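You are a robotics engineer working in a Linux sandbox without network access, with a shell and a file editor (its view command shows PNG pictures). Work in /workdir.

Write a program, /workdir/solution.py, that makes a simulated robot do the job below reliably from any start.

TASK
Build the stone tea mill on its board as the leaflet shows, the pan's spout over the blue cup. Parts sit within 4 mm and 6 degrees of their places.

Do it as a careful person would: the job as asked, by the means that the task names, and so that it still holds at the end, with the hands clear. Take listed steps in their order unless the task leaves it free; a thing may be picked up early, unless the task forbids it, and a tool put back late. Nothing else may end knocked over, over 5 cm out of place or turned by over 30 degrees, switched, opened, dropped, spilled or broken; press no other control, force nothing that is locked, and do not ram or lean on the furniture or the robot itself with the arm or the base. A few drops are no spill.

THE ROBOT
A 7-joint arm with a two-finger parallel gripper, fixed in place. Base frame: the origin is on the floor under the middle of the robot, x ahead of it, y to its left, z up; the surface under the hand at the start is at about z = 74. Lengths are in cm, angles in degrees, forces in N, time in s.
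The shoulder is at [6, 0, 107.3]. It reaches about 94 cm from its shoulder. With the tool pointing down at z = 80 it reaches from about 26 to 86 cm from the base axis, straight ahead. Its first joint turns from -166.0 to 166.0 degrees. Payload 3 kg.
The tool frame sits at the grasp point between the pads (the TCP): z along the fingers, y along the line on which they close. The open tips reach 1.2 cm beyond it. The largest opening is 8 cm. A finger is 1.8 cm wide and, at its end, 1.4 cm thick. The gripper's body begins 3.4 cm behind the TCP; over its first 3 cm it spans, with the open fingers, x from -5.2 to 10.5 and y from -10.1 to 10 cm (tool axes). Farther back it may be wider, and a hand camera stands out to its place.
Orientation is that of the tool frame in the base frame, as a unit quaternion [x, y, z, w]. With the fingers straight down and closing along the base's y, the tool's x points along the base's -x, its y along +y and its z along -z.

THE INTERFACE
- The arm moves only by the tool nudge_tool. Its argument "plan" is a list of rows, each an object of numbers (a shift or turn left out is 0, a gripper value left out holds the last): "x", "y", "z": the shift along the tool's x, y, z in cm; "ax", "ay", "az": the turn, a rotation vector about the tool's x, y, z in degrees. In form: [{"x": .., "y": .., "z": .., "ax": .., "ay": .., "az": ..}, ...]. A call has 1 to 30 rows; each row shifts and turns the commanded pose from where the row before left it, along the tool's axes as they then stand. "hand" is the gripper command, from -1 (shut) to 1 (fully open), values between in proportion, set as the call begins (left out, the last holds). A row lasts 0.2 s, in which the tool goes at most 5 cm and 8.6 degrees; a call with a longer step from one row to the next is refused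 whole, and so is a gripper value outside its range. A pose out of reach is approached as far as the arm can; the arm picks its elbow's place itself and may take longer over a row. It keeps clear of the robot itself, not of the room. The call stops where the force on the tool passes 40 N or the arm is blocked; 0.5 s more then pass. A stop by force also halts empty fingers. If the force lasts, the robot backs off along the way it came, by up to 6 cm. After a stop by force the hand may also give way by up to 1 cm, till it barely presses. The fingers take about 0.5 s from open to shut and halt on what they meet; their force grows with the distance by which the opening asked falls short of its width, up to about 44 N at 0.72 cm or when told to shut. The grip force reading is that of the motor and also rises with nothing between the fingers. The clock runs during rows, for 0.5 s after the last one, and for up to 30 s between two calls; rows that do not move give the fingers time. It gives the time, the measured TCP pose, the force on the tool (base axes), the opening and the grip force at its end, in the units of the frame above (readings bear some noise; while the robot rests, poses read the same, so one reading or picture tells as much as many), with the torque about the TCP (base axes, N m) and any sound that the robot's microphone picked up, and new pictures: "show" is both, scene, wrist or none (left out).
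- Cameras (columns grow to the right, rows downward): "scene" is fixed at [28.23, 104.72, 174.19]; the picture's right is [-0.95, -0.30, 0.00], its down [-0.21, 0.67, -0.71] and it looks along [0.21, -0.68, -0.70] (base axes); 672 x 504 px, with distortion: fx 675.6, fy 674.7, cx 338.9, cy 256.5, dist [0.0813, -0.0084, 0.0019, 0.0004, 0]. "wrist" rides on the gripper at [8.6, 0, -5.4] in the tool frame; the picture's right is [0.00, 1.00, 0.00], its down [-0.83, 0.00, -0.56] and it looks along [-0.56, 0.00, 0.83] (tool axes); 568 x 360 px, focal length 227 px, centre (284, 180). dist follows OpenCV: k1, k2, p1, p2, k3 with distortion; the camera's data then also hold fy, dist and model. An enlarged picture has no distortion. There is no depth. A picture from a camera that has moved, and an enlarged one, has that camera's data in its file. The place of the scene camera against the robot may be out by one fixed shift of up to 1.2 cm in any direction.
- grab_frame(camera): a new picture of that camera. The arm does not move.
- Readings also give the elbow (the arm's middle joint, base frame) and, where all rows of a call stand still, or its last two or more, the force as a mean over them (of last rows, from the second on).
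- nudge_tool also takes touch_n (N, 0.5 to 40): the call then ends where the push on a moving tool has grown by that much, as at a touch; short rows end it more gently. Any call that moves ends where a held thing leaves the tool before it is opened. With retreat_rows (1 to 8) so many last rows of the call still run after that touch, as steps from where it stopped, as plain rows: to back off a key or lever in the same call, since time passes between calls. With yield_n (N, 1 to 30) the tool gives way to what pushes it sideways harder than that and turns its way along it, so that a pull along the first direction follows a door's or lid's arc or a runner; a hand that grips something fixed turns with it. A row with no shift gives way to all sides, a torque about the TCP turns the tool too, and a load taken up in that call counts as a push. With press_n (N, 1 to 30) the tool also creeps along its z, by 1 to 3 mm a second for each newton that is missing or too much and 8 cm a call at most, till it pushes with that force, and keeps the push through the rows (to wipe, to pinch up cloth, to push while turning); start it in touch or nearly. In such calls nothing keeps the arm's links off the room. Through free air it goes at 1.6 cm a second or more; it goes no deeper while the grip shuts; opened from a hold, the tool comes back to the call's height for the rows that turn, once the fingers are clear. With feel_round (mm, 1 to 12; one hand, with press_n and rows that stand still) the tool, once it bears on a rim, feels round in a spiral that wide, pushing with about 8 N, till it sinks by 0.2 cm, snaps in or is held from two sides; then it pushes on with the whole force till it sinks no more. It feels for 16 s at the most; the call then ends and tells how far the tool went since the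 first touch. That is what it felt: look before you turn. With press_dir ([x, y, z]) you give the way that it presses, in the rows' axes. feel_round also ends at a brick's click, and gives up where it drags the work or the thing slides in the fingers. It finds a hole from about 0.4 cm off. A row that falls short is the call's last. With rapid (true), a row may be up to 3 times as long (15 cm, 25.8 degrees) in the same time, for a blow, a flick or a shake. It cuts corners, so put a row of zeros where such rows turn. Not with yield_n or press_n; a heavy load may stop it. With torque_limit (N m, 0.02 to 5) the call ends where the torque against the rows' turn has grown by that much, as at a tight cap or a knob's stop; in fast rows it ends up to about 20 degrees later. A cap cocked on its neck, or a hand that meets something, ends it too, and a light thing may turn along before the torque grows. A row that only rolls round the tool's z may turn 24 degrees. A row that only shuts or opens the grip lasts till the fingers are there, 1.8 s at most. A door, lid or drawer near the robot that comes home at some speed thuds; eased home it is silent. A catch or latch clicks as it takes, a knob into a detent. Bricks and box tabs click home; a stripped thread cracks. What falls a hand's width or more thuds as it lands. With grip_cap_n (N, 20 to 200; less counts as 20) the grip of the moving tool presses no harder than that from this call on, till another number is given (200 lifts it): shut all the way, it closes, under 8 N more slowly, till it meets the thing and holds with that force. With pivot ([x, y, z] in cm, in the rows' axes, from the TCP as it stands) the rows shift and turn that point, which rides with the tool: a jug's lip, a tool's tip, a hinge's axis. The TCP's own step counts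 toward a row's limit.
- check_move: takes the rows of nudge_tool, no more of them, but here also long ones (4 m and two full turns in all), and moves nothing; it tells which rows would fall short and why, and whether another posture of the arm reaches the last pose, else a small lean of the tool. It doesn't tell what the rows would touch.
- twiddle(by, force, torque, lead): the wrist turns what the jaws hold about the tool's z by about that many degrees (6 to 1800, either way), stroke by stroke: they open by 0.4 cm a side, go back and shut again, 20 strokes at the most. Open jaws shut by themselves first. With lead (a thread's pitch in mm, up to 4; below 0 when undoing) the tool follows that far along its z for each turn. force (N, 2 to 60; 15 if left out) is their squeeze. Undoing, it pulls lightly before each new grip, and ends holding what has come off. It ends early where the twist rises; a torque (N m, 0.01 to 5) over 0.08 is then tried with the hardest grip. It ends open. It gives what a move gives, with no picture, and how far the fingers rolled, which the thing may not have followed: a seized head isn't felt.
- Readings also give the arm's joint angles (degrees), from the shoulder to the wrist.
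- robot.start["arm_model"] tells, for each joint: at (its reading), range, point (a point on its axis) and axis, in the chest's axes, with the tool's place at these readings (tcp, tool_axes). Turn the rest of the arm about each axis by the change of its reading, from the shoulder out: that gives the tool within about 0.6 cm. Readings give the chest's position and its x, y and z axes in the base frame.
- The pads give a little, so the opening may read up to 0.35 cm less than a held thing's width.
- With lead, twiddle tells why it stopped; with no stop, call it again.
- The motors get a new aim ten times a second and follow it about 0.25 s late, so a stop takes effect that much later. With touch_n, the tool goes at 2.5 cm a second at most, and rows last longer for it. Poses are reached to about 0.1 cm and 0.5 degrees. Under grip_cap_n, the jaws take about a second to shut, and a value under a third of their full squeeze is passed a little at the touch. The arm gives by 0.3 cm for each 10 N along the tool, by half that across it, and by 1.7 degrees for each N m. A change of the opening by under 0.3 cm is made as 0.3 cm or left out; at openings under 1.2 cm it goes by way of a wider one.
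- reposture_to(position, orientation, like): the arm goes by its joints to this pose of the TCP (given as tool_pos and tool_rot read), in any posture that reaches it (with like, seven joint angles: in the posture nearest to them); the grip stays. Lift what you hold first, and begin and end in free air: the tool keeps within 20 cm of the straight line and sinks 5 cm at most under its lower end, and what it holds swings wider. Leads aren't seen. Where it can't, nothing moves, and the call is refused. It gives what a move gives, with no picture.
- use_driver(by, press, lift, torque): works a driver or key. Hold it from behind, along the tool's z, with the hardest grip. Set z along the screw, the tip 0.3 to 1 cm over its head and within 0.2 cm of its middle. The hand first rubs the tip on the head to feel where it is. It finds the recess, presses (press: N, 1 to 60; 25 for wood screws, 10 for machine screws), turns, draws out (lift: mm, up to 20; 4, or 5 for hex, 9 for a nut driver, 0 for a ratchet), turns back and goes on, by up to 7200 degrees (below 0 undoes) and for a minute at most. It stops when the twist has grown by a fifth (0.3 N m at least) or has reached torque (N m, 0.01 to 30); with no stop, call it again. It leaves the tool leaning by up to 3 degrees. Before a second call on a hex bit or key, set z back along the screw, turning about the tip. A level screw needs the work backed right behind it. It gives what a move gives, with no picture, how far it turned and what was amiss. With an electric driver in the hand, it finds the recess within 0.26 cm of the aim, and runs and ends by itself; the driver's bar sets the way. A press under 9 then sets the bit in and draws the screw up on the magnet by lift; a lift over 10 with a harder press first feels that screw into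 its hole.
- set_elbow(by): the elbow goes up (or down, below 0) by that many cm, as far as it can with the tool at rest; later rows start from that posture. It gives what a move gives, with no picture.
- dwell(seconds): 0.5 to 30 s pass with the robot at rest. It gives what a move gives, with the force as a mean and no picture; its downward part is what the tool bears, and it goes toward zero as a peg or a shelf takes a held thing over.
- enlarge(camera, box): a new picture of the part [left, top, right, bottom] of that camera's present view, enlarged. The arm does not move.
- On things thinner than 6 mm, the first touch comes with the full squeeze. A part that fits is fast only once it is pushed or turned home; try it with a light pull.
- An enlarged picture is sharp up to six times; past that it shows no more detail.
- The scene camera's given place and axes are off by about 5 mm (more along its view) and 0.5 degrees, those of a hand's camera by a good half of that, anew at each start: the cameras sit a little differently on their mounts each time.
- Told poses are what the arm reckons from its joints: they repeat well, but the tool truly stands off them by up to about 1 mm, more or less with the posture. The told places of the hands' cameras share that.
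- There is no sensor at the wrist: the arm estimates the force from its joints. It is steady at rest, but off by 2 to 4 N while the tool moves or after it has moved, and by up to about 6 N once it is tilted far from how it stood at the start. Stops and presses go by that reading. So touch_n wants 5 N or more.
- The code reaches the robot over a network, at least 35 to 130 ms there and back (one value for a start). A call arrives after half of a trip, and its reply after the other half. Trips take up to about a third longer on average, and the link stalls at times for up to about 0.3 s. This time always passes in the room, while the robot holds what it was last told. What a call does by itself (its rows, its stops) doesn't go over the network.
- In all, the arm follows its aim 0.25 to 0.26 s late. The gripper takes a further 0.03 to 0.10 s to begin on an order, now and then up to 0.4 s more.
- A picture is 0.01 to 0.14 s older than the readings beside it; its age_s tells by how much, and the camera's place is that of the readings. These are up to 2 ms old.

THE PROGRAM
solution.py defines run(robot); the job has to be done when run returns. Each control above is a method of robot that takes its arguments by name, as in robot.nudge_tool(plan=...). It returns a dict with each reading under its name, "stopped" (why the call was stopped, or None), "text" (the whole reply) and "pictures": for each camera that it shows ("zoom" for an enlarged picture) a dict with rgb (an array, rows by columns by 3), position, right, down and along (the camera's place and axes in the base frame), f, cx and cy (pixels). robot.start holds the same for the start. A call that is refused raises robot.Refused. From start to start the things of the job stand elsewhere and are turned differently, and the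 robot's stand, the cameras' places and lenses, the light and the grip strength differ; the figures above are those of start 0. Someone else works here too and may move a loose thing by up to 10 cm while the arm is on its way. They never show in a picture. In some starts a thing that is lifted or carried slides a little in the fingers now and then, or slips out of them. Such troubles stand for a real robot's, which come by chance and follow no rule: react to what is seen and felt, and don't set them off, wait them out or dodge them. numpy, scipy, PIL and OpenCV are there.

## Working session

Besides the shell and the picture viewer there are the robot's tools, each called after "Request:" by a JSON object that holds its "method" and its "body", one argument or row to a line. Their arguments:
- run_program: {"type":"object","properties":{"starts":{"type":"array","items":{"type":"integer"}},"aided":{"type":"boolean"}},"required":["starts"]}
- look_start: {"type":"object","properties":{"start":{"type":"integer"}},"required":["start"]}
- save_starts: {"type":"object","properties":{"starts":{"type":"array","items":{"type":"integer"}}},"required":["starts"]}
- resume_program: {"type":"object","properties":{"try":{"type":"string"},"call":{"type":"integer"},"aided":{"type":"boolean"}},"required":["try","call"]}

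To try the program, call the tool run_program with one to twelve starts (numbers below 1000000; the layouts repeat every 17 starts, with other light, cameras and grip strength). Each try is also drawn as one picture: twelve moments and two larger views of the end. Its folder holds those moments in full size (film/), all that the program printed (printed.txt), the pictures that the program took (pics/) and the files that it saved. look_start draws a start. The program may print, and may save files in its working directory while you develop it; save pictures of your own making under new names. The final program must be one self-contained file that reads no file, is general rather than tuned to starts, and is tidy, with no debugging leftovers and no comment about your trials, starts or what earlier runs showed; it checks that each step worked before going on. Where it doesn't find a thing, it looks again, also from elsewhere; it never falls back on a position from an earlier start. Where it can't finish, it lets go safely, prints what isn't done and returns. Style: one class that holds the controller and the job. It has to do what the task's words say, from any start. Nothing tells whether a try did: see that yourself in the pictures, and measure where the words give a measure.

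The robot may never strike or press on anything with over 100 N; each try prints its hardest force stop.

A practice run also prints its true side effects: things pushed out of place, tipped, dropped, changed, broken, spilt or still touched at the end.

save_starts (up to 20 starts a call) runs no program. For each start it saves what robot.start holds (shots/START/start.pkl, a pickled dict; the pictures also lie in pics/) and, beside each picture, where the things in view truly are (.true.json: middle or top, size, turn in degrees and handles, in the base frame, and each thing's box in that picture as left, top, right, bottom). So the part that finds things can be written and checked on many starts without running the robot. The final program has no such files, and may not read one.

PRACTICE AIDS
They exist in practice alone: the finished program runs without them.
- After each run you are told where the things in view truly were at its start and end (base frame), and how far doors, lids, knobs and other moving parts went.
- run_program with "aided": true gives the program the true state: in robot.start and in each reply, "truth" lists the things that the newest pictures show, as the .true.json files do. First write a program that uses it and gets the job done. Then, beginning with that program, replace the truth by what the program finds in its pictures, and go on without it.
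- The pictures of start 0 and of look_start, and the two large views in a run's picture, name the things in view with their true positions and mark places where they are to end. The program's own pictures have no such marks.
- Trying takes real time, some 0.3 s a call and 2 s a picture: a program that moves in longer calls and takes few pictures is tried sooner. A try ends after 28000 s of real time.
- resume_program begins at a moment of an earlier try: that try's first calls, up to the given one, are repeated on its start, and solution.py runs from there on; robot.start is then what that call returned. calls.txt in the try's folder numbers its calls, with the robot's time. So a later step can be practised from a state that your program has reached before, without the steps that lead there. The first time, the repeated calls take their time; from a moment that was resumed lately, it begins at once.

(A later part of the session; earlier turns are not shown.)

```bash
cd /workdir; cat src/f_robot.py
```

```text
# ---------------------------------------------------------------- the job

class TeaMillBuilder:
    """Controller and job.  A step that goes wrong raises RuntimeError and is tried anew."""

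    def __init__(self, robot):
        self.robot = robot
        self.mount = MOUNT              # the camera's place on the tool
        self.bias = np.zeros(3)         # of the told tool place against the camera's
        self.colour = None              # of the table
        self.poses = {}                 # of every thing that is known, by name
        self.mounted = []               # the parts that are on the mill
        self.held = None                # the part in the fingers
        self.grip = None                # and its pose in the tool's frame
        self.random = np.random.default_rng(0)
        self.read(robot.start)

    # ------------------------------------------------------------ moving

    def read(self, reply):
        rot = Rotation.from_quat(reply['tool_rot']).as_matrix()
        self.tool = frame(rot, reply['tool_pos'] + self.bias)
        self.opening, self.force = reply['grip_width'], np.array(reply['wrist_force'])
        if self.held:
            self.poses[self.held] = self.tool @ self.grip
        return reply['stopped']

    def others(self, *names):
        return [(SHAPES[name], pose) for name, pose in self.poses.items() if name not in names]

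    def load(self):
        """Points of the fingers and of what they hold, in the tool's frame."""
        pts = hull(fingers(self.opening), 0.5)
        if self.held:
            pts = np.vstack([pts, apply(self.grip, skin_of(SHAPES[self.held])[::11])])
        return pts

    def follow(self, poses, **options):
        """Lead the tool through some poses; tell why it stopped, if it did."""
        rows = rows_along([self.tool] + poses)
        for first in range(0, len(rows), 30):
            stopped = self.read(self.robot.nudge_tool(plan=rows[first:first + 30], **options))
            if stopped:
                return stopped
        return None

    def slide(self, goal, touch, step=0.5):
        """Go straight to a pose; tell whether a touch ended the move."""
        twist = to_twist(inv(self.tool) @ goal)
        count = int(max(np.linalg.norm(twist[:3]) / step, np.linalg.norm(twist[3:]) / 4)) + 1
        poses = [self.tool @ from_twist(twist * (i + 1) / count) for i in range(count)]
        return bool(self.follow(poses, touch_n=touch))

    def set_fingers(self, opening, squeeze=200):
        self.follow([self.tool], hand=opening / 4 - 1, grip_cap_n=squeeze)

    def route(self, goal):
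        """Poses that lead up, round the shoulder and down to a goal, clear of everything."""
        start, end = to_polar(self.tool), to_polar(goal)
        relief, load = make_relief(self.others(self.held)), self.load()
        if np.linalg.norm(goal[:3, 3] - self.tool[:3, 3]) > 15:
            relief = np.maximum(relief, TABLE + 7.5)    # in case something has been moved
        height = max(start[2], end[2], *(v[2] + shortfall(relief, from_polar(v), load)[3]
                                         for v in np.linspace(start, end, 60)))
        corners = [start, np.r_[start[:2], height, start[3:]], np.r_[end[:2], height, end[3:]], end]
        return [pose for a, b in zip(corners, corners[1:])
                for pose in eased(a, b, 3.5 if self.held else 4.8)]

    def can_follow(self, poses):
        some = [self.tool] + poses[::-1][::len(poses) // 25 + 1][::-1]
        return not poses or 'would fall short' not in self.robot.check_move(plan=rows_along(some))

    def travel(self, goals):
        """Go to the first of some poses that the arm can reach; give its index."""
        for index, goal in enumerate(goals[:12]):
            poses = self.route(goal)
            if self.can_follow(poses):
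                stopped = self.follow(poses)
                if stopped or apart(self.tool, goal)[0] > 1:
                    raise RuntimeError(f'the arm did not arrive ({stopped})')
                return index
        raise RuntimeError('out of reach')

    # ------------------------------------------------------------ looking

    def snap(self, box=None):
        """A view of the wrist camera, or of a part of its picture."""
        if box is None:
            picture = self.robot.grab_frame(camera='wrist')['pictures']['wrist']
        else:
            picture = self.robot.enlarge(camera='wrist', box=box)['pictures']['zoom']
        view = make_view(picture, self.mount, self.opening)
        self.bias += 0.3 * (view.tool - self.tool)[:3, 3]
        self.tool = view.tool
        return view

    def look(self, name):
        """A view that is enlarged round a thing."""
        pts = apply(self.poses[name], skin_of(SHAPES[name])[::11])
        pixels, depth = project(view_from(self.tool, self.mount, self.opening), pts)
        border = 1.2 * WRIST_F / np.median(depth)
        lo, hi = (pixels.min(0) - border).clip(0), np.minimum(pixels.max(0) + border, WRIST_SIZE)
        size = WRIST_SIZE * max(0.2, *(hi - lo) / WRIST_SIZE)
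        if size[0] > 0.8 * WRIST_SIZE[0]:
            return self.snap()
        corner = np.clip((lo + hi - size) / 2, 0, WRIST_SIZE - size)
        return self.snap(np.r_[corner, corner + size].astype(int).tolist())

    def scan(self):
        """The whole picture, and its steep half enlarged."""
        return [self.snap(box) for box in (None, [14, 0, 298, 180], [270, 0, 554, 180])]

    def viewpoints(self, point, bearing, distance, slant):
        """Tool poses that put the camera on a side of a point, at a slant from the vertical."""
        relief, load, poses = make_relief(self.others(self.held)), self.load(), []
        place = apply(shift(*point) @ turn('z', bearing) @ turn('y', slant), (0, 0, distance))
        for pitch in (0, -15, -30, 15):
            for swing in (0, 25, -25, 50, -50):
                tool = (shift(*place) @ turn('z', bearing + 180 + swing) @ turn('y', pitch) @ DOWN
                        @ shift(*-self.mount[:3, 3]))
                tool = shift(z=max(0, shortfall(relief, tool, load)[-1])) @ tool
                poses += [tool] * bool(within_reach(tool))
        return poses

    def near_side(self, name):
        """The middle of a thing, and the bearing from there to the robot."""
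        middle = apply(self.poses[name], SHAPES[name].middle)
        return middle, heading(SHOULDER - middle)

    def update(self, name, pose):
        """Note a thing's pose; what is mounted goes along with the board."""
        if name == 'board' and name in self.poses:
            for part in self.mounted:
                self.poses[part] = pose @ inv(self.poses[name]) @ self.poses[part]
        self.poses[name] = pose

    def measure(self, name, slack=(1, 1, 0.05, 0.01, 0.01, 4)):
        """Refine a thing's pose from where the camera is; tell whether it was seen."""
        found = fit(SHAPES[name], self.poses[name], [self.look(name)], np.array(slack),
                    self.others(name), reach=0.6)
        if found.quality < 0.25:
            return False
        self.update(name, found.pose)
        return True

    def measure_grip(self):
        """Measure how the held part sits in the fingers."""
        view, shape = self.look(self.held), SHAPES[self.held]
        found = fit(shape, view.tool @ self.grip, [view], np.array([0.5, 0.1, 0.5, 3, 6, 3]),
                    axes=view.tool, reach=0.4)
        if found.quality < 0.2:
            raise RuntimeError('it is not in the fingers as it was')
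        self.grip, self.poses[self.held] = inv(view.tool) @ found.pose, found.pose

    def find(self, name, views, centre, reach):
        """Search some views for a thing; tell whether it was found."""
        found = search(SHAPES[name], [shift(z=TABLE)], views, self.colour, centre, reach,
                       self.others(name))
        if found is None or found.merit < 0.17:
            return False
        self.update(name, found.pose)
        return True

    def sweep(self, bearing, rings):
        """Views from high above the table, along some arcs round the shoulder."""
        views = []
        for radius, swings in rings:
            for swing in swings:
                with suppress(RuntimeError):
                    self.travel([from_polar([bearing + swing, radius, TABLE + 32, 0, 0, 0])])
                    views += self.scan()
        return views

    def survey(self):
        """Find the board, calibrate the camera on it and find everything else."""
        scene = self.robot.start['pictures']['scene']
        eye, along = np.array(scene['position']), np.array(scene['along'])
        centre = eye + along * (TABLE - eye[2]) / along[2]
        bearing = heading(centre - SHOULDER)
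        views = self.sweep(bearing, SWEEP)
        self.colour = table_colour(views)
        if not self.find('board', views, centre, 45):
            raise RuntimeError('the board was not found')
        board = self.poses['board']
        self.find('leaflet', views, apply(board, (0, 30, 0)), 30)
        middle, side = self.near_side('board')
        close = []
        for swing in (-80, 0, 90):
            with suppress(RuntimeError):
                self.travel(self.viewpoints(middle, side + swing, 25, 30))
                close.append(self.snap())
        self.mount, self.poses['board'] = calibrate(close + views, board, [])
        views += close
        self.find('leaflet', views, apply(board, (0, 30, 0)), 30)
        for name in SEARCH_ORDER:
            if not self.find(name, views, middle, 65):
                print(f'{name} was not found')

    def seek(self, name):
        """Look for a thing that is not where it was, from ever more places."""
        middle, side = self.near_side(name)
        views = []
        for swing in (0, -70, 70):
            with suppress(RuntimeError):
                self.travel(self.viewpoints(middle, side + swing, 30, 22))
                views += self.scan()
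            if swing and self.find(name, views, middle, 16):
                return
        middle, side = self.near_side('board')
        if not self.find(name, views + self.sweep(side + 180, SWEEP), middle, 65):
            raise RuntimeError('not found')

    def find_socket(self):
        """Go round the runner till its socket shows."""
        name = 'runner stone'
        middle, side = self.near_side(name)
        for swing in (0, -80, 80, 160, -130, 40, -40, 120):
            with suppress(RuntimeError):
                self.travel(self.viewpoints(middle, side + swing, 20, 45))
                if not self.measure(name):
                    self.seek(name)
                    return self.find_socket()
                pose = face_socket(self.poses[name], self.look(name), self.others(name))
                if pose is not None:
                    self.poses[name] = pose
                    self.measure(name)
                    return
        raise RuntimeError('its socket was not found')

    # ------------------------------------------------------------ handling

    def home_of(self, name):
        return self.poses[PARTS[name].on] @ PARTS[name].home

    def plan(self, name):
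        """Grips that have room both where a part is and where it goes, the best first."""
        part, relief = PARTS[name], make_relief(self.others(name))
        load = hull(fingers(part.gap), 0.5)
        homes = [self.home_of(name) @ turned for turned in turns_of(part)]
        picks = [(strain(relief, self.poses[name] @ grip, load) + dislike, grip)
                 for grip, dislike in grips_of(part)]
        plans = []
        for cost, grip in sorted(picks, key=itemgetter(0)):
            if cost == np.inf or len(plans) > 11 and cost > min(plan[0] for plan in plans):
                break
            cost += min(strain(relief, home @ grip, load) for home in homes)
            plans += [(cost, grip)] * int(cost < np.inf)
        return [grip for _, grip in sorted(plans, key=itemgetter(0))]

    def pick(self, name):
        part = PARTS[name]
        self.set_fingers(part.gap)
        for _ in range(4):
            if part.shape is RUNNER:
                self.find_socket()
            planned, grips = self.poses[name], self.plan(name)
            rise = shift(z=part.shape.hi[2] - part.hold[2] + 3.5)
            grip = grips[self.travel([rise @ planned @ grip for grip in grips])]
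            if not self.measure(name):
                self.seek(name)
            elif apart(planned, self.poses[name])[0] < 0.8:
                break
        else:
            raise RuntimeError('it could not be pinned down')
        goal = self.poses[name] @ grip
        if self.slide(shift(z=-1.5) @ rise @ goal, 8) or self.slide(goal, 8):
            raise RuntimeError('the fingers met something')
        before = self.poses[name]
        if not self.measure(name) or apart(before, self.poses[name])[0] > 0.3:
            raise RuntimeError('it has moved')
        self.set_fingers(0, part.squeeze)
        if abs(self.opening - part.width) > 0.5:
            raise RuntimeError('the fingers missed it')
        self.held, self.grip = name, inv(self.tool) @ self.poses[name]
        self.measure_grip()
        self.follow(eased(to_polar(self.tool), to_polar(shift(z=3) @ self.tool), 1))
        self.measure_grip()

    def peek(self, name, tool):
        """Tool poses near a given one from which a thing shows past the held part."""
        relief, load, scored = make_relief(self.others(self.held)), self.load(), []
        for x, y in product((0, 4, 8, -5), (0, -6, 6, -12, 12)):
            pose = frame(pos=tool[:3, :2] @ (-x, y) * (1, 1, 0)) @ tool
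            pose = shift(z=max(0, shortfall(relief, pose, load)[3])) @ pose
            things = self.others(name, self.held) + [(SHAPES[self.held], pose @ self.grip)]
            view = view_from(pose, self.mount, self.opening)
            count = len(edges_in_sight(view, SHAPES[name], self.poses[name], things))
            if within_reach(pose):
                scored.append((count / (25 + apart(pose, tool)[0]), pose))
        return [pose for _, pose in sorted(scored, key=itemgetter(0), reverse=True)]

    def place(self, name):
        part, relief = PARTS[name], make_relief(self.others(name))
        load = hull(fingers(part.gap), 0.5)
        turned = min(turns_of(part), key=lambda turned: strain(
            relief, self.home_of(name) @ turned @ inv(self.grip), load))

        def tool_at(short, rise=0):
            """The tool's pose with the part so far short of home, and so far over that."""
            return (shift(z=rise) @ self.home_of(name) @ turned @ shift(*-short * part.way)
                    @ inv(self.grip))

        self.travel(self.peek(part.on, tool_at(part.entry + 0.5, 1.5)))
        self.measure_grip()
        if not self.measure(part.on):
            self.seek('board')
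            raise RuntimeError(f'the {part.on} was not where it had been')
        self.travel([tool_at(part.entry + 0.5, 1.5)])
        self.measure_grip()
        if self.slide(tool_at(part.entry + 0.3), 6):
            raise RuntimeError('it met something')
        for _ in range(3):
            self.slide(tool_at(-0.3), 6, 0.25)
            short = -to_twist(inv(self.home_of(name) @ turned) @ self.poses[name])[:3] @ part.way
            if short < 0.25:
                break
        else:
            self.slide(tool_at(part.entry + 0.5), 20)
            raise RuntimeError(f'it stopped {short:.2f} short')
        self.held = None
        self.poses[name] = self.home_of(name) @ (np.eye(4) if part.faces != 1 else turned)
        self.set_fingers(part.gap)
        rise = shift(z=part.shape.hi[2] - part.hold[2] + 3.5)
        self.follow(eased(to_polar(self.tool), to_polar(rise @ self.tool), 1.5))
        self.measure(name, (0.3, 0.3, 0.3, 3, 3, 4))
        self.mounted.append(name)

    def build(self):
        self.survey()
        for name in [name for name in PARTS if name not in self.mounted]:
            for _ in range(3):
                try:
                    if not self.held:
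                        self.pick(name)
                    self.place(name)
                    break
                except RuntimeError as trouble:
                    print(f'{name}: {trouble}')
            else:
                return


def run(robot):
    TeaMillBuilder(robot).build()
```

```bash
cd /workdir; cat dev/wrap.py dev/env.py dev/viz.py dev/ev.py dev/reg.py dev/t8.py dev/show.sh; ls runs dev; nproc; free -g
```

```text
# ======== development wrapper
import pickle, os, time as _time, traceback
np.set_printoptions(precision=2, suppress=True, linewidth=200)
_EV = []; _OUT = open('log.txt', 'w'); _S = Record(n=0, truth=[], b=None, depth=0, t=0)
_NAMES = {id(v): k for k, v in globals().items() if isinstance(v, Record) and hasattr(v, 'solid')}
_TRUE = {'mill leg':'LEG','powder cup':'CUP','mill seat':'SEAT','copper pan':'PAN','bed stone':'BED','runner stone':'RUNNER','crank arm':'CRANK','crank handle':'HANDLE','hopper':'HOPPER','mill brush':'BRUSH','peg rack':'RACK','mill board':'BOARD','leaflet':'LEAFLET'}
def _log(*a): print(f'{_S.n:3d}', ' ' * _S.depth, *a, file=_OUT, flush=True)
_print = print
def print(*a, **k):
    if 'file' not in k: _log('PRINT', *a); a = (f'[{_S.n}]',) + a
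    _print(*a, **k)
_SEEN = {}
def _watch(truth):
    for t in truth:
        if t['name'] not in _TRUE: continue
        c = np.array(t['centre']); old = _SEEN.setdefault(t['name'], [])
        held = _S.b and _S.b.held and _NAMES[id(SHAPES[_S.b.held])] == _TRUE[t['name']] and np.linalg.norm(c - _S.b.tool[:3, 3]) < 9
        if held or any(np.linalg.norm(c - o) < 0.6 for o in old): continue
        known = [apply(p, SHAPES[n].middle) for n, p in (_S.b.poses.items() if _S.b else []) if _NAMES[id(SHAPES[n])] == _TRUE[t['name']]]
        if known and min(np.linalg.norm(c - k) for k in known) > 1.2: _log('TRUTH-MOVED', t['name'], c, 'tilt', t['tilt'], 'believed', *known)
        old.append(c)
class _Proxy:
    def __init__(s, r): s._r = r; s.start = r.start; s.Refused = r.Refused; _S.truth = r.start.get('truth') or []
    def __getattr__(s, name):
        f = getattr(s._r, name)
        def g(**kw):
            _S.n += 1
            r = f(**kw)
            if r.get('truth'): _S.truth = r['truth']; _watch(r['truth'])
            _S.t = r.get('time', _S.t)
            if name == 'check_move' and 'would fall short' in r: _log('check_move', r['text'][:300])
            if name == 'nudge_tool' and (r['stopped'] or len(kw) > 1):
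                _log('nudge', len(kw['plan']), {k: np.round(v, 2).tolist() for k, v in kw.items() if k != 'plan'}, 'pos', np.array(r['tool_pos']), 'F', np.array(r['wrist_force']), 'T', np.array(r['torque']), 'w', r['grip_width'], r['finger_force'], str(r['stopped'] or '')[:110])
            for k in r:
                if 'sound' in k or 'heard' in k: _log('SOUND', r[k])
            return r
        return g
_make_view = make_view
def make_view(p, m, o):
    v = _make_view(p, m, o); v.n = _S.n; _EV.append(('view', _S.n, o)); return v
def _against_truth(shape, pose):
    n = _NAMES[id(shape)]; mid = apply(pose, shape.middle)
    T = [t for t in _S.truth if _TRUE.get(t['name']) == n]
    if not T: return ''
    t = min(T, key=lambda t: np.linalg.norm(mid - t['centre']))
    ye = '' if shape.round and n != 'RUNNER' else ' yaw %.1f' % wrap(yaw_of(pose) - t['yaw'] - 180 * (n == 'CRANK'))
    return f"| vs truth {mid - t['centre']}{ye} tilt {t['tilt']}"
_fit = fit; _search = search; _S.quiet = 0
def fit(shape, pose, views, slack, others=(), axes=None, **k):
    f = _fit(shape, pose, views, slack, others, axes, **k)
    if not _S.quiet:
        ax = frame(pos=apply(pose, shape.middle)) if axes is None else axes
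        _log('fit', _NAMES[id(shape)], 'q %.2f n %d' % (f.quality, f.count), 'moved', to_twist(inv(ax) @ f.pose @ inv(pose) @ ax), _against_truth(shape, f.pose))
        _EV.append(('fit', _S.n, _NAMES[id(shape)], pose, f.pose, [v.n for v in views], [(_NAMES[id(s)], p) for s, p in others], _S.b.mount, slack, axes))
    return f
def search(shape, *a, **k):
    _S.quiet += 1; f = _search(shape, *a, **k); _S.quiet -= 1
    _log('search', _NAMES[id(shape)], *(['none'] if f is None else ['q %.2f tint %.2f merit %.2f' % (f.quality, f.tint, f.merit), apply(f.pose, shape.middle), 'yaw %.0f lean %.0f' % (yaw_of(f.pose), lean_of(f.pose))]))
    return f
def _traced(name):
    f = getattr(TeaMillBuilder, name)
    def g(s, *a, **k):
        _log(name, *[x for x in a if isinstance(x, str)], 't=%.0f' % _S.t, 'polar', to_polar(s.tool).round(0)); _S.depth += 1
        pickle.dump({k: v for k, v in vars(s).items() if k != 'robot'}, open(f'state_{_S.n:03d}.pkl', 'wb')) if name in ('pick', 'place') else None
        try: return f(s, *a, **k)
        finally: _S.depth -= 1
    setattr(TeaMillBuilder, name, g)
for _n in 'survey seek find_socket pick place insert set_down check recover'.split():
    if hasattr(TeaMillBuilder, _n): _traced(_n)
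def run(robot):
    t0 = _time.time()
    b = _S.b = TeaMillBuilder(_Proxy(robot))
    try:
        if RESUME:
            _S.n = int(RESUME[-7:-4]); vars(b).update(pickle.load(open(RESUME, 'rb')))
            b.survey = lambda: None
        b.build()
    except BaseException:
        _log(traceback.format_exc()); raise
    finally:
        pickle.dump(_EV, open('events.pkl', 'wb')); _log('real %.0f s' % (_time.time() - t0), 'mount', to_twist(inv(MOUNT) @ b.mount))
exec(''.join(open(f'/workdir/src/{n}.py').read() for n in('a_geom','b_things','c_vision','d_search','e_room','f_robot'))); exec(open('/workdir/dev/viz.py').read())
import glob,json,pickle,time
from PIL import Image
np.set_printoptions(precision=3,suppress=True,linewidth=200)
def pic(f):
    p=json.load(open(f[:-4]+'.json')); p['rgb']=np.array(Image.open(f).convert('RGB')); return p
def rgb_of(v): return np.clip(np.exp(v.colour@np.linalg.inv(OPPONENT))-25,0,255).astype(np.uint8)
def overlay(v,items,tol=.04,im=None,gain=1.0):
    im=np.clip(rgb_of(v)*float(gain),0,255).astype(np.uint8) if im is None else im
    for shape,pose,others in items:
        e=shape.edges if others is None else edges_in_sight(v,shape,pose,others)
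        if len(e)<2: continue
        pts,ways,off,sc=match_edges(v,pose,e,tol)
        for a,s in zip(project(v,pts)[0],sc): cv2.circle(im,tuple(int(c) for c in np.round(a*16)),11,(0,255,0) if s>.3 else (255,0,255),-1,cv2.LINE_AA,4)
    return im
def sheet(ims,out='/workdir/m.png',cols=3):
    ims=list(ims)
    while len(ims)%cols: ims.append(ims[0]*0)
    Image.fromarray(np.vstack([np.hstack(ims[i:i+cols]) for i in range(0,len(ims),cols)])).save(out)
TRUE={'mill leg':'LEG','powder cup':'CUP','mill seat':'SEAT','copper pan':'PAN','bed stone':'BED','runner stone':'RUNNER','crank arm':'CRANK','crank handle':'HANDLE','hopper':'HOPPER','mill brush':'BRUSH','peg rack':'RACK','mill board':'BOARD','leaflet':'LEAFLET'}
def true_pose(t):
    n=TRUE[t['name']]; sh=globals()[n]
    p=shift(*t['centre'][:2],t['foot_top_z'][0])@turn('z',t['yaw']+(180 if n=='CRANK' else 0))
    if n=='LEAFLET': return n,sh,p
    return n,sh,p@shift(-sh.middle[0],-sh.middle[1])
def load(run):
    D=pickle.load(open(f'{run}/data.pkl','rb')); T={}
    for tr in [D['truth']]+[d['truth'] or [] for d in D['data']]:
        for t in tr:
            if t['name'] in TRUE: T[t['name'],tuple(np.round(t['centre']))]=t
    V={}
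    for d in D['data']: V.setdefault(d['tag'],[]).append(make_view(d['pic'],MOUNT,8))
    return V,[true_pose(t) for t in T.values()]
RUNS=sorted(glob.glob('/workdir/runs/009_*')+glob.glob('/workdir/runs/010_*'),key=lambda f:int(f.split('start')[1]))
# ev.py run n1 n2 ... : overlays of fits
import sys
exec(open('/workdir/dev/env.py').read())
class Run:
    def __init__(s,name):
        s.dir='/workdir/runs/'+name; s.ev=pickle.load(open(s.dir+'/events.pkl','rb'))
        vs=[e for e in s.ev if e[0]=='view']
        fs=sorted((f for f in glob.glob(s.dir+'/pics/*.png') if 'scene' not in f and '/000_' not in f),key=lambda f:int(f.split('/')[-1].split('_')[0]))
        s.files={e[1]:(f,e[2]) for e,f in zip(vs,fs[-len(vs):])}
    def view(s,n,mount):
        f,o=s.files[n]; v=make_view(pic(f),mount,o); v.n=n; return v
    def fits(s): return [e for e in s.ev if e[0]=='fit']
if __name__=='__main__' and len(sys.argv)>2 and sys.argv[0].endswith('ev.py'):
    R=Run(sys.argv[1]); ims=[]
    for n in map(int,sys.argv[2:]):
        e=[e for e in R.fits() if e[1]==n][-1]; v=R.view(e[5][-1],e[7])
        im=overlay(v,[(globals()[e[2]],e[4],[(globals()[s],p) for s,p in e[6]])]); ims.append(cv2.resize(im,(568,360)))
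    sheet(ims,cols=min(len(ims),2))
exec(open('/workdir/dev/ev.py').read())
import re
def cases(name):
    R=Run(name); L=[l for l in open(R.dir+'/log.txt') if re.match(r'\s*\d+\s+fit ',l)]; F=R.fits(); assert len(L)==len(F)
    out=[]
    for l,e in zip(L,F):
        m=re.search(r'q ([\d.]+).*vs truth \[(.*?)\](?: yaw (\S+))? tilt (\d+)',l)
        if not m or float(m[1])<.3: continue
        err=np.array(m[2].split(),float)
        if np.linalg.norm(err)>1: continue
        out.append(Record(R=R,e=e,shape=e[2],true=apply(e[4],globals()[e[2]].middle)-err,err=err,tilt=int(m[4]),yaw=None if m[3] is None else yaw_of(e[4])-float(m[3])))
    b=np.median([c.err for c in out],0)
    for c in out: c.true=c.true+b
    return out
GOOD=['014_start0','016_start11','016_start14','016_start15','016_start16','016_start3','016_start5','016_start8']
def evaluate(C,shape=None,noise=0.,verbose=False,**kw):
    E=[];rng=np.random.default_rng(0)
    for c in C:
        e=c.e; sh=shape or globals()[c.shape]; v=c.R.view(e[5][-1],e[7])
        p=shift(*rng.normal(0,noise,3)*(1,1,.5))@e[3]
        f=fit(sh,p,[v],e[8],[(globals()[s],q) for s,q in e[6]],e[9],**{'reach':.4 if e[9] is not None else .6,**kw})
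        d=apply(f.pose,sh.middle)-c.true
        E.append([*d,lean_of(f.pose)-c.tilt,f.quality,0 if c.yaw is None else wrap(yaw_of(f.pose)-c.yaw+45,0)%90-45])
        if verbose and np.linalg.norm(d)>.2: print(c.R.dir[-12:],e[1],np.round(E[-1],2))
    E=np.array(E); h=np.hypot(E[:,0],E[:,1])
    return 'n %d  xy rms %.3f max %.2f  z mean %.3f rms %.3f max %.2f  lean rms %.2f yaw rms %.2f q mean %.2f min %.2f'%(len(E),np.sqrt((h**2).mean()),h.max(),E[:,2].mean(),E[:,2].std(),abs(E[:,2]).max(),np.sqrt((E[:,3]**2).mean()),np.sqrt((E[:,5]**2).mean()),E[:,4].mean(),E[:,4].min())
exec(open('/workdir/dev/reg.py').read())
C=[c for g in GOOD for c in cases(g)]
for n in 'LEG BOARD SEAT CUP PAN BED RUNNER CRANK HANDLE HOPPER BRUSH'.split():
    t=time.time(); cs=[c for c in C if c.shape==n][:70]; print(n.ljust(7),evaluate(cs,noise=.1),'%.2f s'%((time.time()-t)/len(cs)))
#!/bin/bash
# show.sh run from to [width]
awk -v a=$2 -v b=$3 '$1>=a && $1<=b' /workdir/runs/$1/log.txt | cut -c1-${4:-175}
dev:
base.py
collect_body.py
core.py
env.py
ev.py
m1.py
m2.py
m3.py
meas.py
mount5.npy
mounts.pkl
reg.py
show.sh
t1.py
t2.py
t3.py
t4.py
t5.py
t6.py
t7.py
t8.py
viz.py
wrap.py
x1.py

runs:
002_start0
003_start13
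004_start13
005_start5
006_start5
007_start5
008_start5
009_start0
009_start1
010_start11
010_start12
010_start14
010_start16
010_start2
010_start3
010_start4
010_start6
010_start7
010_start9
011_start0
012_start0
013_start2
014_start0
015_start1
015_start2
015_start3
015_start4
015_start5
015_start6
015_start7
015_start8
016_start1
016_start10
016_start11
016_start12
016_start13
016_start14
016_start15
016_start16
016_start3
016_start5
016_start8
016_start9
2
               total        used        free      shared  buff/cache   available
Mem:               3           0           3           0           0           3
Swap:              0           0           0
```

View /workdir/start0/pics/000_scene.png

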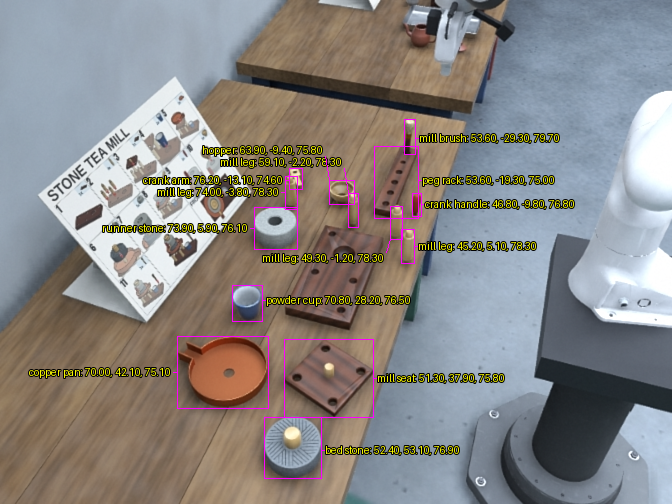

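```bash
cd /workdir; ls runs/016_start15 runs/016_start15/film; cat runs/016_start15/log.txt | cut -c1-190 | head -120; grep -n "left the tool" runs/*/log.txt | cut -c1-220
```

```text
runs/016_start15:
calls.txt
events.pkl
film
film.png
log.txt
pics
printed.txt
solution.py
state_075.pkl
state_086.pkl
state_098.pkl
state_109.pkl
state_121.pkl
state_132.pkl
state_144.pkl
state_155.pkl
state_167.pkl
state_178.pkl
state_190.pkl
state_201.pkl
state_213.pkl
state_224.pkl
state_237.pkl
state_248.pkl
state_261.pkl
state_277.pkl
state_289.pkl
state_301.pkl
state_314.pkl
state_325.pkl
state_337.pkl
state_349.pkl
state_362.pkl
state_373.pkl

runs/016_start15/film:
00_0s.png
01_24s.png
02_46s.png
03_122s.png
04_144s.png
05_180s.png
06_213s.png
07_267s.png
08_316s.png
09_392s.png
10_460s.png
11_566s.png
  0  survey t=0 polar [ 67.  40. 105. -67.   0.   0.]
 65   search BOARD q 0.49 tint 0.80 merit 0.44 [16.36 50.34 75.77] yaw -45 lean 0
 65   search LEAFLET q 0.63 tint 0.27 merit 0.33 [39.94 81.75 87.33] yaw -45 lean 0
 75   search LEAFLET q 0.73 tint 0.26 merit 0.37 [40.05 82.04 87.14] yaw -45 lean 0
 75   search RACK q 0.69 tint 0.89 merit 0.65 [34.25 23.25 75.01] yaw -47 lean 0
 75   search SEAT q 0.63 tint 0.79 merit 0.56 [ 1.79 66.19 75.83] yaw 46 lean 0
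 75   search PAN q 0.53 tint 0.73 merit 0.45 [10.04 82.77 75.06] yaw 117 lean 0
 75   search RUNNER q 0.69 tint 0.71 merit 0.58 [36.7  41.99 76.16] yaw 8 lean 0
 75   search BED q 0.72 tint 0.57 merit 0.55 [-14.7   78.14  76.93] yaw -6 lean 0
 75   search CUP q 0.71 tint 0.69 merit 0.59 [ 6.21 42.81 76.53] yaw 6 lean 0
 75   search HANDLE q 0.70 tint 0.87 merit 0.65 [19.98 31.19 76.84] yaw -9 lean 0
 75   search BRUSH q 0.69 tint 0.67 merit 0.56 [41.06 15.98 79.81] yaw 0 lean 0
 75   search HOPPER q 0.70 tint 0.68 merit 0.57 [42.06 33.19 75.72] yaw -0 lean 0
 75   search LEG q 0.74 tint 0.58 merit 0.56 [49.4  43.31 78.26] yaw 0 lean 0
 75   search LEG q 0.70 tint 0.63 merit 0.56 [27.57 38.5  78.31] yaw 0 lean 0
 75   search LEG q 0.66 tint 0.48 merit 0.46 [29.82 59.8  78.29] yaw 0 lean 0
 75   search LEG q 0.60 tint 0.47 merit 0.41 [38.03 62.09 78.3 ] yaw 0 lean 0
 75   search CRANK q 0.82 tint 0.85 merit 0.76 [24.67 64.25 74.57] yaw -120 lean 0
 75  pick leg 1 t=90 polar [74. 52. 92. 94. -0. -0.]
 76   nudge 1 {'hand': 0.05, 'grip_cap_n': 200} pos [20.15 49.56 91.95] F [-0.6  1.   0.2] T [-0.27 -0.09 -0.06] w 4.2 0.1 
 79   fit LEG q 0.82 n 185 moved [ 0.   -0.02  0.01 -0.    0.   -0.  ] | vs truth [ 0.    0.09 -0.03] tilt 0
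 80   nudge 4 {'touch_n': 8} pos [49.45 43.23 84.56] F [-1.7  0.9  1.2] T [-0.08 -0.18  0.04] w 4.2 0.1 
 81   nudge 9 {'touch_n': 8} pos [49.44 43.31 80.22] F [-1.7  0.1  0.5] T [ 0.   -0.11  0.1 ] w 4.2 0.0 
 82   fit LEG q 0.77 n 194 moved [-0.01  0.01 -0.   -0.    0.   -0.  ] | vs truth [-0.    0.1  -0.03] tilt 0
 83   nudge 1 {'hand': -1.0, 'grip_cap_n': 200} pos [49.42 43.32 80.24] F [-1.5 -0.1  0.8] T [ 0.01 -0.11  0.09] w 2.29 27.9 
 84   fit LEG q 0.75 n 193 moved [-0.03  0.08  0.    0.96  0.29  0.09] | vs truth [-0.06  0.15 -0.04] tilt 1
 86   fit LEG q 0.74 n 188 moved [ 0.01  0.   -0.01 -0.01 -0.02  0.  ] | vs truth [-0.05  0.1   0.03] tilt 1
 86  place leg 1 t=137 polar [45. 61. 83. 15.  0. -0.]
 88   TRUTH-MOVED mill leg [18.  54.7 82.7] tilt 1 believed [49.35 43.3  81.33] [27.57 38.5  78.31] [29.82 59.8  78.29] [38.03 62.09 78.3 ]
 89   fit LEG q 0.65 n 192 moved [-0.01  0.    0.01 -0.11  0.18 -0.  ] | vs truth [-0.    0.1  -0.02] tilt 0
 90   fit BOARD q 0.46 n 396 moved [-0.02 -0.02 -0.01  0.   -0.    0.1 ] | vs truth [-0.08  0.16 -0.01] yaw -0.0 tilt 0
 93   fit LEG q 0.65 n 191 moved [ 0.    0.   -0.   -0.03 -0.06 -0.  ] | vs truth [-0.07  0.11 -0.01] tilt 0
 94   nudge 4 {'touch_n': 6} pos [18.01 54.96 82.95] F [-0.3  1.5  0.7] T [-0.12  0.01  0.01] w 2.29 27.8 
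 95   nudge 8 {'touch_n': 6} pos [18.09 54.91 81.33] F [-0.6 -1.2  1.6] T [-0.02 -0.04  0.01] w 2.29 27.8 stopped in row 8: the force on the tool changed by as much as was asked; the command
 96   nudge 1 {'hand': 0.05, 'grip_cap_n': 200} pos [18.09 54.91 81.33] F [-0.5 -0.4  0.2] T [ 0.11 -0.01  0.01] w 4.18 0.0 
 98   fit LEG q 0.80 n 179 moved [-0.01  0.02  0.03  0.12 -0.06 -0.  ] | vs truth [0.   0.14 0.01] tilt 0
 98  pick leg 2 t=153 polar [78. 56. 87. -3.  1. -1.]
 99   nudge 1 {'hand': 0.05, 'grip_cap_n': 200} pos [18.09 54.85 87.15] F [-1.6  1.  -1.1] T [-0.18 -0.11 -0.16] w 4.18 0.1 
102   fit LEG q 0.80 n 186 moved [-0.   -0.02  0.   -0.   -0.    0.  ] | vs truth [-0.03  0.08  0.01] tilt 0
103   nudge 4 {'touch_n': 8} pos [27.66 38.43 84.59] F [-1.5  1.5  0.9] T [-0.14 -0.11  0.11] w 4.18 0.1 
104   nudge 9 {'touch_n': 8} pos [27.47 38.48 80.19] F [-0.7  1.1  1.4] T [-0.17  0.07  0.05] w 4.18 0.0 
105   fit LEG q 0.75 n 193 moved [ 0.02 -0.   -0.02 -0.   -0.    0.  ] | vs truth [-0.01  0.08 -0.01] tilt 0
106   nudge 1 {'hand': -1.0, 'grip_cap_n': 200} pos [27.47 38.48 80.19] F [-0.8  1.1  1.7] T [-0.17  0.05  0.05] w 2.29 27.7 
107   fit LEG q 0.72 n 174 moved [-0.05  0.2  -0.01 -0.73  0.33 -0.01] | vs truth [0.03 0.1  0.01] tilt 1
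109   fit LEG q 0.70 n 174 moved [ 0.    0.01 -0.    0.12  0.03 -0.01] | vs truth [-0.04  0.11 -0.05] tilt 1
109  place leg 2 t=166 polar [61. 44. 83. -1.  0. -0.]
111   TRUTH-MOVED mill leg [18.4 55.4 89.7] tilt 0 believed [18.   54.94 79.41] [27.46 38.61 81.35] [29.82 59.8  78.29] [38.03 62.09 78.3 ]
112   fit LEG q 0.59 n 175 moved [-0.03 -0.    0.02  0.08  0.14  0.  ] | vs truth [-0.05  0.15 -0.08] tilt 0
113   fit BOARD q 0.47 n 326 moved [ 0.01  0.02 -0.03 -0.   -0.   -0.01] | vs truth [-0.07  0.17 -0.04] yaw -0.1 tilt 0
115   TRUTH-MOVED mill leg [12.4 60.5 82.8] tilt 1 believed [18.02 54.96 79.38] [18.35 55.55 89.62] [29.82 59.8  78.29] [38.03 62.09 78.3 ]
116   fit LEG q 0.69 n 175 moved [ 0.02 -0.   -0.02  0.01 -0.13  0.  ] | vs truth [-0.04  0.08 -0.  ] tilt 1
117   nudge 4 {'touch_n': 6} pos [12.43 60.42 82.9 ] F [-1.5  1.1  1. ] T [-0.18 -0.16  0.01] w 2.29 27.9 
118   nudge 8 {'touch_n': 6} pos [12.46 60.53 81.26] F [-1.2 -0.3  0.5] T [ 0.   -0.17  0.04] w 2.29 27.8 stopped in row 8: the force on the tool changed by as much as was asked; the command
119   nudge 1 {'hand': 0.05, 'grip_cap_n': 200} pos [12.45 60.53 81.26] F [-1.5  0.2 -0.5] T [ 0.04 -0.19  0.04] w 4.18 0.0 
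121   fit LEG q 0.83 n 178 moved [ 0.03  0.03  0.03  0.1  -0.05 -0.  ] | vs truth [ 0.01  0.13 -0.01] tilt 0
121  pick leg 3 t=183 polar [84. 61. 87.  6. -1. -0.]
122   nudge 1 {'hand': 0.05, 'grip_cap_n': 200} pos [12.45 60.52 87.04] F [-0.9  0.6 -1.2] T [-0.08  0.02 -0.14] w 4.18 0.0 
125   fit LEG q 0.80 n 184 moved [ 0.01 -0.    0.01 -0.   -0.   -0.  ] | vs truth [ 0.03  0.09 -0.  ] tilt 0
126   nudge 4 {'touch_n': 8} pos [29.85 59.79 84.52] F [-0.3  0.8  0.6] T [-0.17  0.04  0.01] w 4.18 0.1 
127   nudge 9 {'touch_n': 8} pos [29.87 59.72 80.28] F [-0.8  0.3  0.5] T [-0.05  0.05  0.  ] w 4.18 0.2 
128   fit LEG q 0.74 n 192 moved [-0.01  0.   -0.01 -0.   -0.    0.  ] | vs truth [ 0.02  0.1  -0.01] tilt 0
129   nudge 1 {'hand': -1.0, 'grip_cap_n': 200} pos [29.85 59.74 80.31] F [-0.9  0.5  0.7] T [-0.07  0.03  0.01] w 2.24 27.9 
130   fit LEG q 0.75 n 185 moved [-0.05  0.04  0.01  0.69  0.41  0.  ] | vs truth [ 0.03  0.13 -0.02] tilt 1
132   fit LEG q 0.69 n 185 moved [-0.01 -0.    0.   -0.04  0.06  0.  ] | vs truth [ 0.02  0.13 -0.02] tilt 0
132  place leg 3 t=196 polar [68. 64. 83. -8.  0. -0.]
134   TRUTH-MOVED mill leg [12.4 49.1 82.7] tilt 0 believed [18.02 54.96 79.38] [12.41 60.63 79.39] [29.82 59.83 81.18] [38.03 62.09 78.3 ]
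135   fit LEG q 0.68 n 185 moved [ 0.02 -0.   -0.01 -0.11 -0.05 -0.  ] | vs truth [ 0.01  0.11 -0.03] tilt 0
136   fit BOARD q 0.54 n 350 moved [ 0.03  0.04  0.03 -0.    0.   -0.2 ] | vs truth [-0.03  0.11 -0.02] yaw -0.3 tilt 0
139   fit LEG q 0.69 n 185 moved [-0.   -0.    0.   -0.06  0.06  0.  ] | vs truth [-0.03  0.12 -0.04] tilt 0
140   nudge 4 {'touch_n': 6} pos [12.39 49.24 83.04] F [-1.   1.5 -0.3] T [-0.2  -0.14 -0.04] w 2.24 27.9 
141   nudge 8 {'touch_n': 6} pos [12.47 49.26 81.4 ] F [-1.4  1.   0.5] T [-0.18 -0.25  0.05] w 2.24 28.5 stopped in row 8: the force on the tool changed by as much as was asked; the command
142   nudge 1 {'hand': 0.05, 'grip_cap_n': 200} pos [12.47 49.26 81.4 ] F [-1.4  1.2  0.1] T [-0.17 -0.25  0.05] w 4.16 0.0 
144   fit LEG q 0.83 n 180 moved [ 0.04  0.02  0.03  0.09 -0.04 -0.  ] | vs truth [0.04 0.06 0.01] tilt 0
144  pick leg 4 t=211 polar [82. 50. 87.  7.  1. -1.]
145   nudge 1 {'hand': 0.05, 'grip_cap_n': 200} pos [12.52 49.19 87.23] F [-1.3  0.4  0. ] T [-0.1  -0.02 -0.16] w 4.16 0.0 
148   fit LEG q 0.78 n 184 moved [-0.02  0.   -0.01 -0.   -0.   -0.  ] | vs truth [ 0.01  0.09 -0.01] tilt 0
149   nudge 4 {'touch_n': 8} pos [38.   62.06 84.57] F [-0.9  1.4 -0.4] T [-0.12 -0.06  0.07] w 4.16 0.0 
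150   nudge 9 {'touch_n': 8} pos [38.06 62.07 80.31] F [-1.3  2.   0.7] T [-0.29 -0.05  0.05] w 4.16 0.2 
151   fit LEG q 0.76 n 192 moved [ 0.   -0.01 -0.02 -0.   -0.   -0.  ] | vs truth [ 0.01  0.08 -0.03] tilt 0
152   nudge 1 {'hand': -1.0, 'grip_cap_n': 200} pos [38.05 62.06 80.31] F [-1.4  1.6  0.9] T [-0.26 -0.05  0.05] w 2.27 27.5 
153   fit LEG q 0.74 n 183 moved [-0.03  0.03 -0.    0.44  0.3   0.02] | vs truth [ 0.01  0.11 -0.04] tilt 0
155   fit LEG q 0.75 n 184 moved [-0.02 -0.    0.01 -0.09  0.12  0.  ] | vs truth [-0.01  0.1  -0.04] tilt 0
155  place leg 4 t=224 polar [63. 70. 83.  7.  0. -0.]
157   TRUTH-MOVED mill leg [12.3 60.4 89.6] tilt 0 believed [18.06 54.99 79.41] [12.47 60.68 79.41] [12.44 49.36 79.41] [37.99 62.1  81.26]
158   fit LEG q 0.66 n 184 moved [-0.02  0.    0.01  0.01  0.08  0.  ] | vs truth [-0.07  0.03 -0.06] tilt 0
159   fit BOARD q 0.52 n 192 moved [-0.07 -0.01 -0.04  0.   -0.    0.34] | vs truth [-0.1   0.1  -0.06] yaw 0.1 tilt 0
161   TRUTH-MOVED mill leg [ 6.7 54.9 82.7] tilt 1 believed [17.97 55.   79.36] [12.35 60.65 79.37] [12.38 49.33 79.37] [12.23 60.43 89.54]
162   fit LEG q 0.67 n 184 moved [-0.01  0.    0.   -0.02  0.07  0.  ] | vs truth [-0.09  0.03 -0.03] tilt 1
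163   nudge 4 {'touch_n': 6} pos [ 6.66 54.94 83.02] F [-1.6  1.8 -0.1] T [-0.22 -0.12  0.04] w 2.27 28.7 
164   nudge 8 {'touch_n': 6} pos [ 6.75 54.95 81.39] F [-1.6  0.5  1.5] T [-0.09 -0.18  0.06] w 2.27 28.1 stopped in row 8: the force on the tool changed by as much as was asked; the command
165   nudge 1 {'hand': 0.05, 'grip_cap_n': 200} pos [ 6.74 54.95 81.39] F [-1.4  0.7  1. ] T [-0.08 -0.16  0.07] w 4.16 0.0 
167   fit LEG q 0.85 n 179 moved [ 0.05  0.03 -0.    0.17  0.   -0.  ] | vs truth [-0.07  0.09 -0.07] tilt 0
167  pick seat t=244 polar [89. 55. 87. 86.  0. -0.]
168   nudge 1 {'hand': -0.1, 'grip_cap_n': 200} pos [ 6.75 54.96 87.16] F [-0.7  0.7 -0.2] T [-0.17 -0.13 -0.09] w 3.56 0.0 
171   fit SEAT q 0.64 n 467 moved [-0.02 -0.07 -0.07  0.   -0.    0.12] | vs truth [-0.02  0.02 -0.04] yaw 89.6 tilt 0
172   nudge 4 {'touch_n': 8} pos [ 1.73 66.06 79.56] F [-1.3  1.5  1.4] T [-0.25 -0.07  0.11] w 3.56 0.0 
173   nudge 6 {'touch_n': 8} pos [ 1.81 66.04 76.91] F [-0.4  1.3  1.9] T [-0.23  0.12  0.11] w 3.56 0.1 
174   fit SEAT q 0.57 n 413 moved [-0.01  0.01  0.02  0.   -0.   -0.01] | vs truth [-0.03  0.03 -0.02] yaw 89.6 tilt 0
175   nudge 1 {'hand': -1.0, 'grip_cap_n': 200} pos [ 1.82 66.05 76.89] F [-0.5  1.6  1.8] T [-0.17  0.1   0.1 ] w 1.76 28.5 
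176   fit SEAT q 0.58 n 409 moved [ 0.01  0.02  0.02  0.09  0.17 -0.08] | vs truth [-0.03  0.03 -0.02] yaw 89.6 tilt 0
178   fit SEAT q 0.60 n 409 moved [-0.01  0.    0.01  0.05 -0.03  0.04] | vs truth [-0.04  0.1  -0.04] yaw 89.6 tilt 0
178  place seat t=256 polar [94. 66. 80. 82. -0. -0.]
180   TRUTH-MOVED mill seat [12.4 54.9 87.6] tilt 0 believed [ 1.76 66.1  78.76]
181   fit SEAT q 0.55 n 413 moved [ 0.    0.    0.    0.13 -0.29 -0.01] | vs truth [-0.03  0.15 -0.01] yaw 90.2 tilt 0
182   fit BOARD q 0.50 n 192 moved [ 0.11  0.06  0.02  0.   -0.   -0.29] | vs truth [ 0.01  0.17 -0.04] yaw -0.2 tilt 0
185   fit SEAT q 0.50 n 414 moved [ 0.    0.   -0.   -0.08  0.11 -0.06] | vs truth [-0.05  0.12 -0.02] yaw 89.8 tilt 0
186   nudge 4 {'touch_n': 6} pos [12.51 54.99 86.89] F [-1.2  2.3 -0.5] T [-0.36 -0.02  0.09] w 1.76 28.0 
187   nudge 8 {'touch_n': 6} pos [12.49 54.87 85.3 ] F [-0.9  1.   0.2] T [-0.05 -0.06 -0.03] w 1.76 28.3 stopped in row 8: the force on the tool changed by as much as was asked; the command
188   nudge 1 {'hand': -0.1, 'grip_cap_n': 200} pos [12.49 54.88 85.3 ] F [-0.7  1.3  0.6] T [-0.14 -0.04 -0.03] w 3.65 0.0 
190   fit SEAT q 0.53 n 505 moved [-0.02  0.01 -0.06 -0.02 -0.11 -0.15] | vs truth [-0.06  0.16 -0.1 ] yaw 89.6 tilt 0
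190  pick cup t=272 polar [83. 55. 89.  1. -0. -0.]
191   nudge 1 {'hand': 0.8, 'grip_cap_n': 200} pos [12.52 54.83 89.37] F [-1.1  1.  -1.1] T [-0.22 -0.16 -0.18] w 7.26 0.0 
194   fit CUP q 0.73 n 275 moved [ 0.08  0.05 -0.01  0.   -0.   -0.  ] | vs truth [0.09 0.16 0.03] tilt 0
195   nudge 4 {'touch_n': 8} pos [ 6.32 42.74 81.02] F [-0.9  2.   0.2] T [-0.32 -0.01  0.08] w 7.26 0.1 
196   nudge 6 {'touch_n': 8} pos [ 6.28 42.83 78.33] F [-1.2  1.6  0.3] T [-0.15  0.02  0.09] w 7.26 0.0 
197   fit CUP q 0.61 n 272 moved [-0.02 -0.05  0.05  0.   -0.    0.  ] | vs truth [0.07 0.11 0.08] tilt 0
198   nudge 1 {'hand': -1.0, 'grip_cap_n': 25} pos [ 6.3  42.83 78.35] F [-1.   1.2  0.1] T [-0.09  0.06  0.11] w 5.54 25.2 
199   fit CUP q 0.61 n 270 moved [ 0.01  0.02 -0.04  0.33 -0.19 -0.08] | vs truth [0.04 0.11 0.14] tilt 0
201   fit CUP q 0.60 n 270 moved [-0.02  0.01  0.02  0.26 -0.15 -0.08] | vs truth [0.1  0.12 0.07] tilt 0
201  place cup t=287 polar [ 90.  43.  81. -14.   0. -20.]
runs/015_start1/log.txt:190:311   nudge 6 {} pos [50.07 47.93 80.54] F [-1.  -2.1 -0.5] T [ 0.19 -0.03 -0.12] w 0.0 27.5 stopped in row 6: the held thing left the tool; the commanded pose is now the measured one
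runs/015_start4/log.txt:225:358   nudge 30 {} pos [37.56 53.22 96.75] F [ 0.3 -0.7  0.2] T [-0.02  0.07 -0.06] w 1.58 0.0 stopped in row 23: the held thing left the tool; the commanded pose is now the measured one
runs/015_start4/log.txt:227:358  PRINT hopper: the arm did not arrive (stopped in row 23: the held thing left the tool; the commanded pose is now the measured one)
runs/015_start6/log.txt:46:111   nudge 24 {} pos [49.72 42.02 91.9 ] F [ 2.4 -1.7  1.4] T [0.15 0.38 0.03] w 0.0 21.9 stopped in row 15: the held thing left the tool; the commanded pose is now the measured one
runs/015_start6/log.txt:48:111  PRINT leg 2: the arm did not arrive (stopped in row 15: the held thing left the tool; the commanded pose is now the measured one)
runs/016_start16/log.txt:104:183   nudge 19 {} pos [47.75 23.4  88.72] F [-1.   0.9  0.4] T [-0.04  0.03 -0.2 ] w 0.0 31.3 stopped in row 14: the held thing left the tool; the commanded pose is now the measured one
runs/016_start16/log.txt:105:183  PRINT seat: the arm did not arrive (stopped in row 14: the held thing left the tool; the commanded pose is now the measured one)
runs/016_start3/log.txt:197:304   nudge 30 {} pos [64.06 38.99 83.57] F [ 0.7 -0.5 -0.2] T [0.21 0.   0.05] w 0.0 17.4 stopped in row 4: the held thing left the tool; the commanded pose is now the measured one
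runs/016_start3/log.txt:198:304  PRINT crank arm: the arm did not arrive (stopped in row 4: the held thing left the tool; the commanded pose is now the measured one)
```

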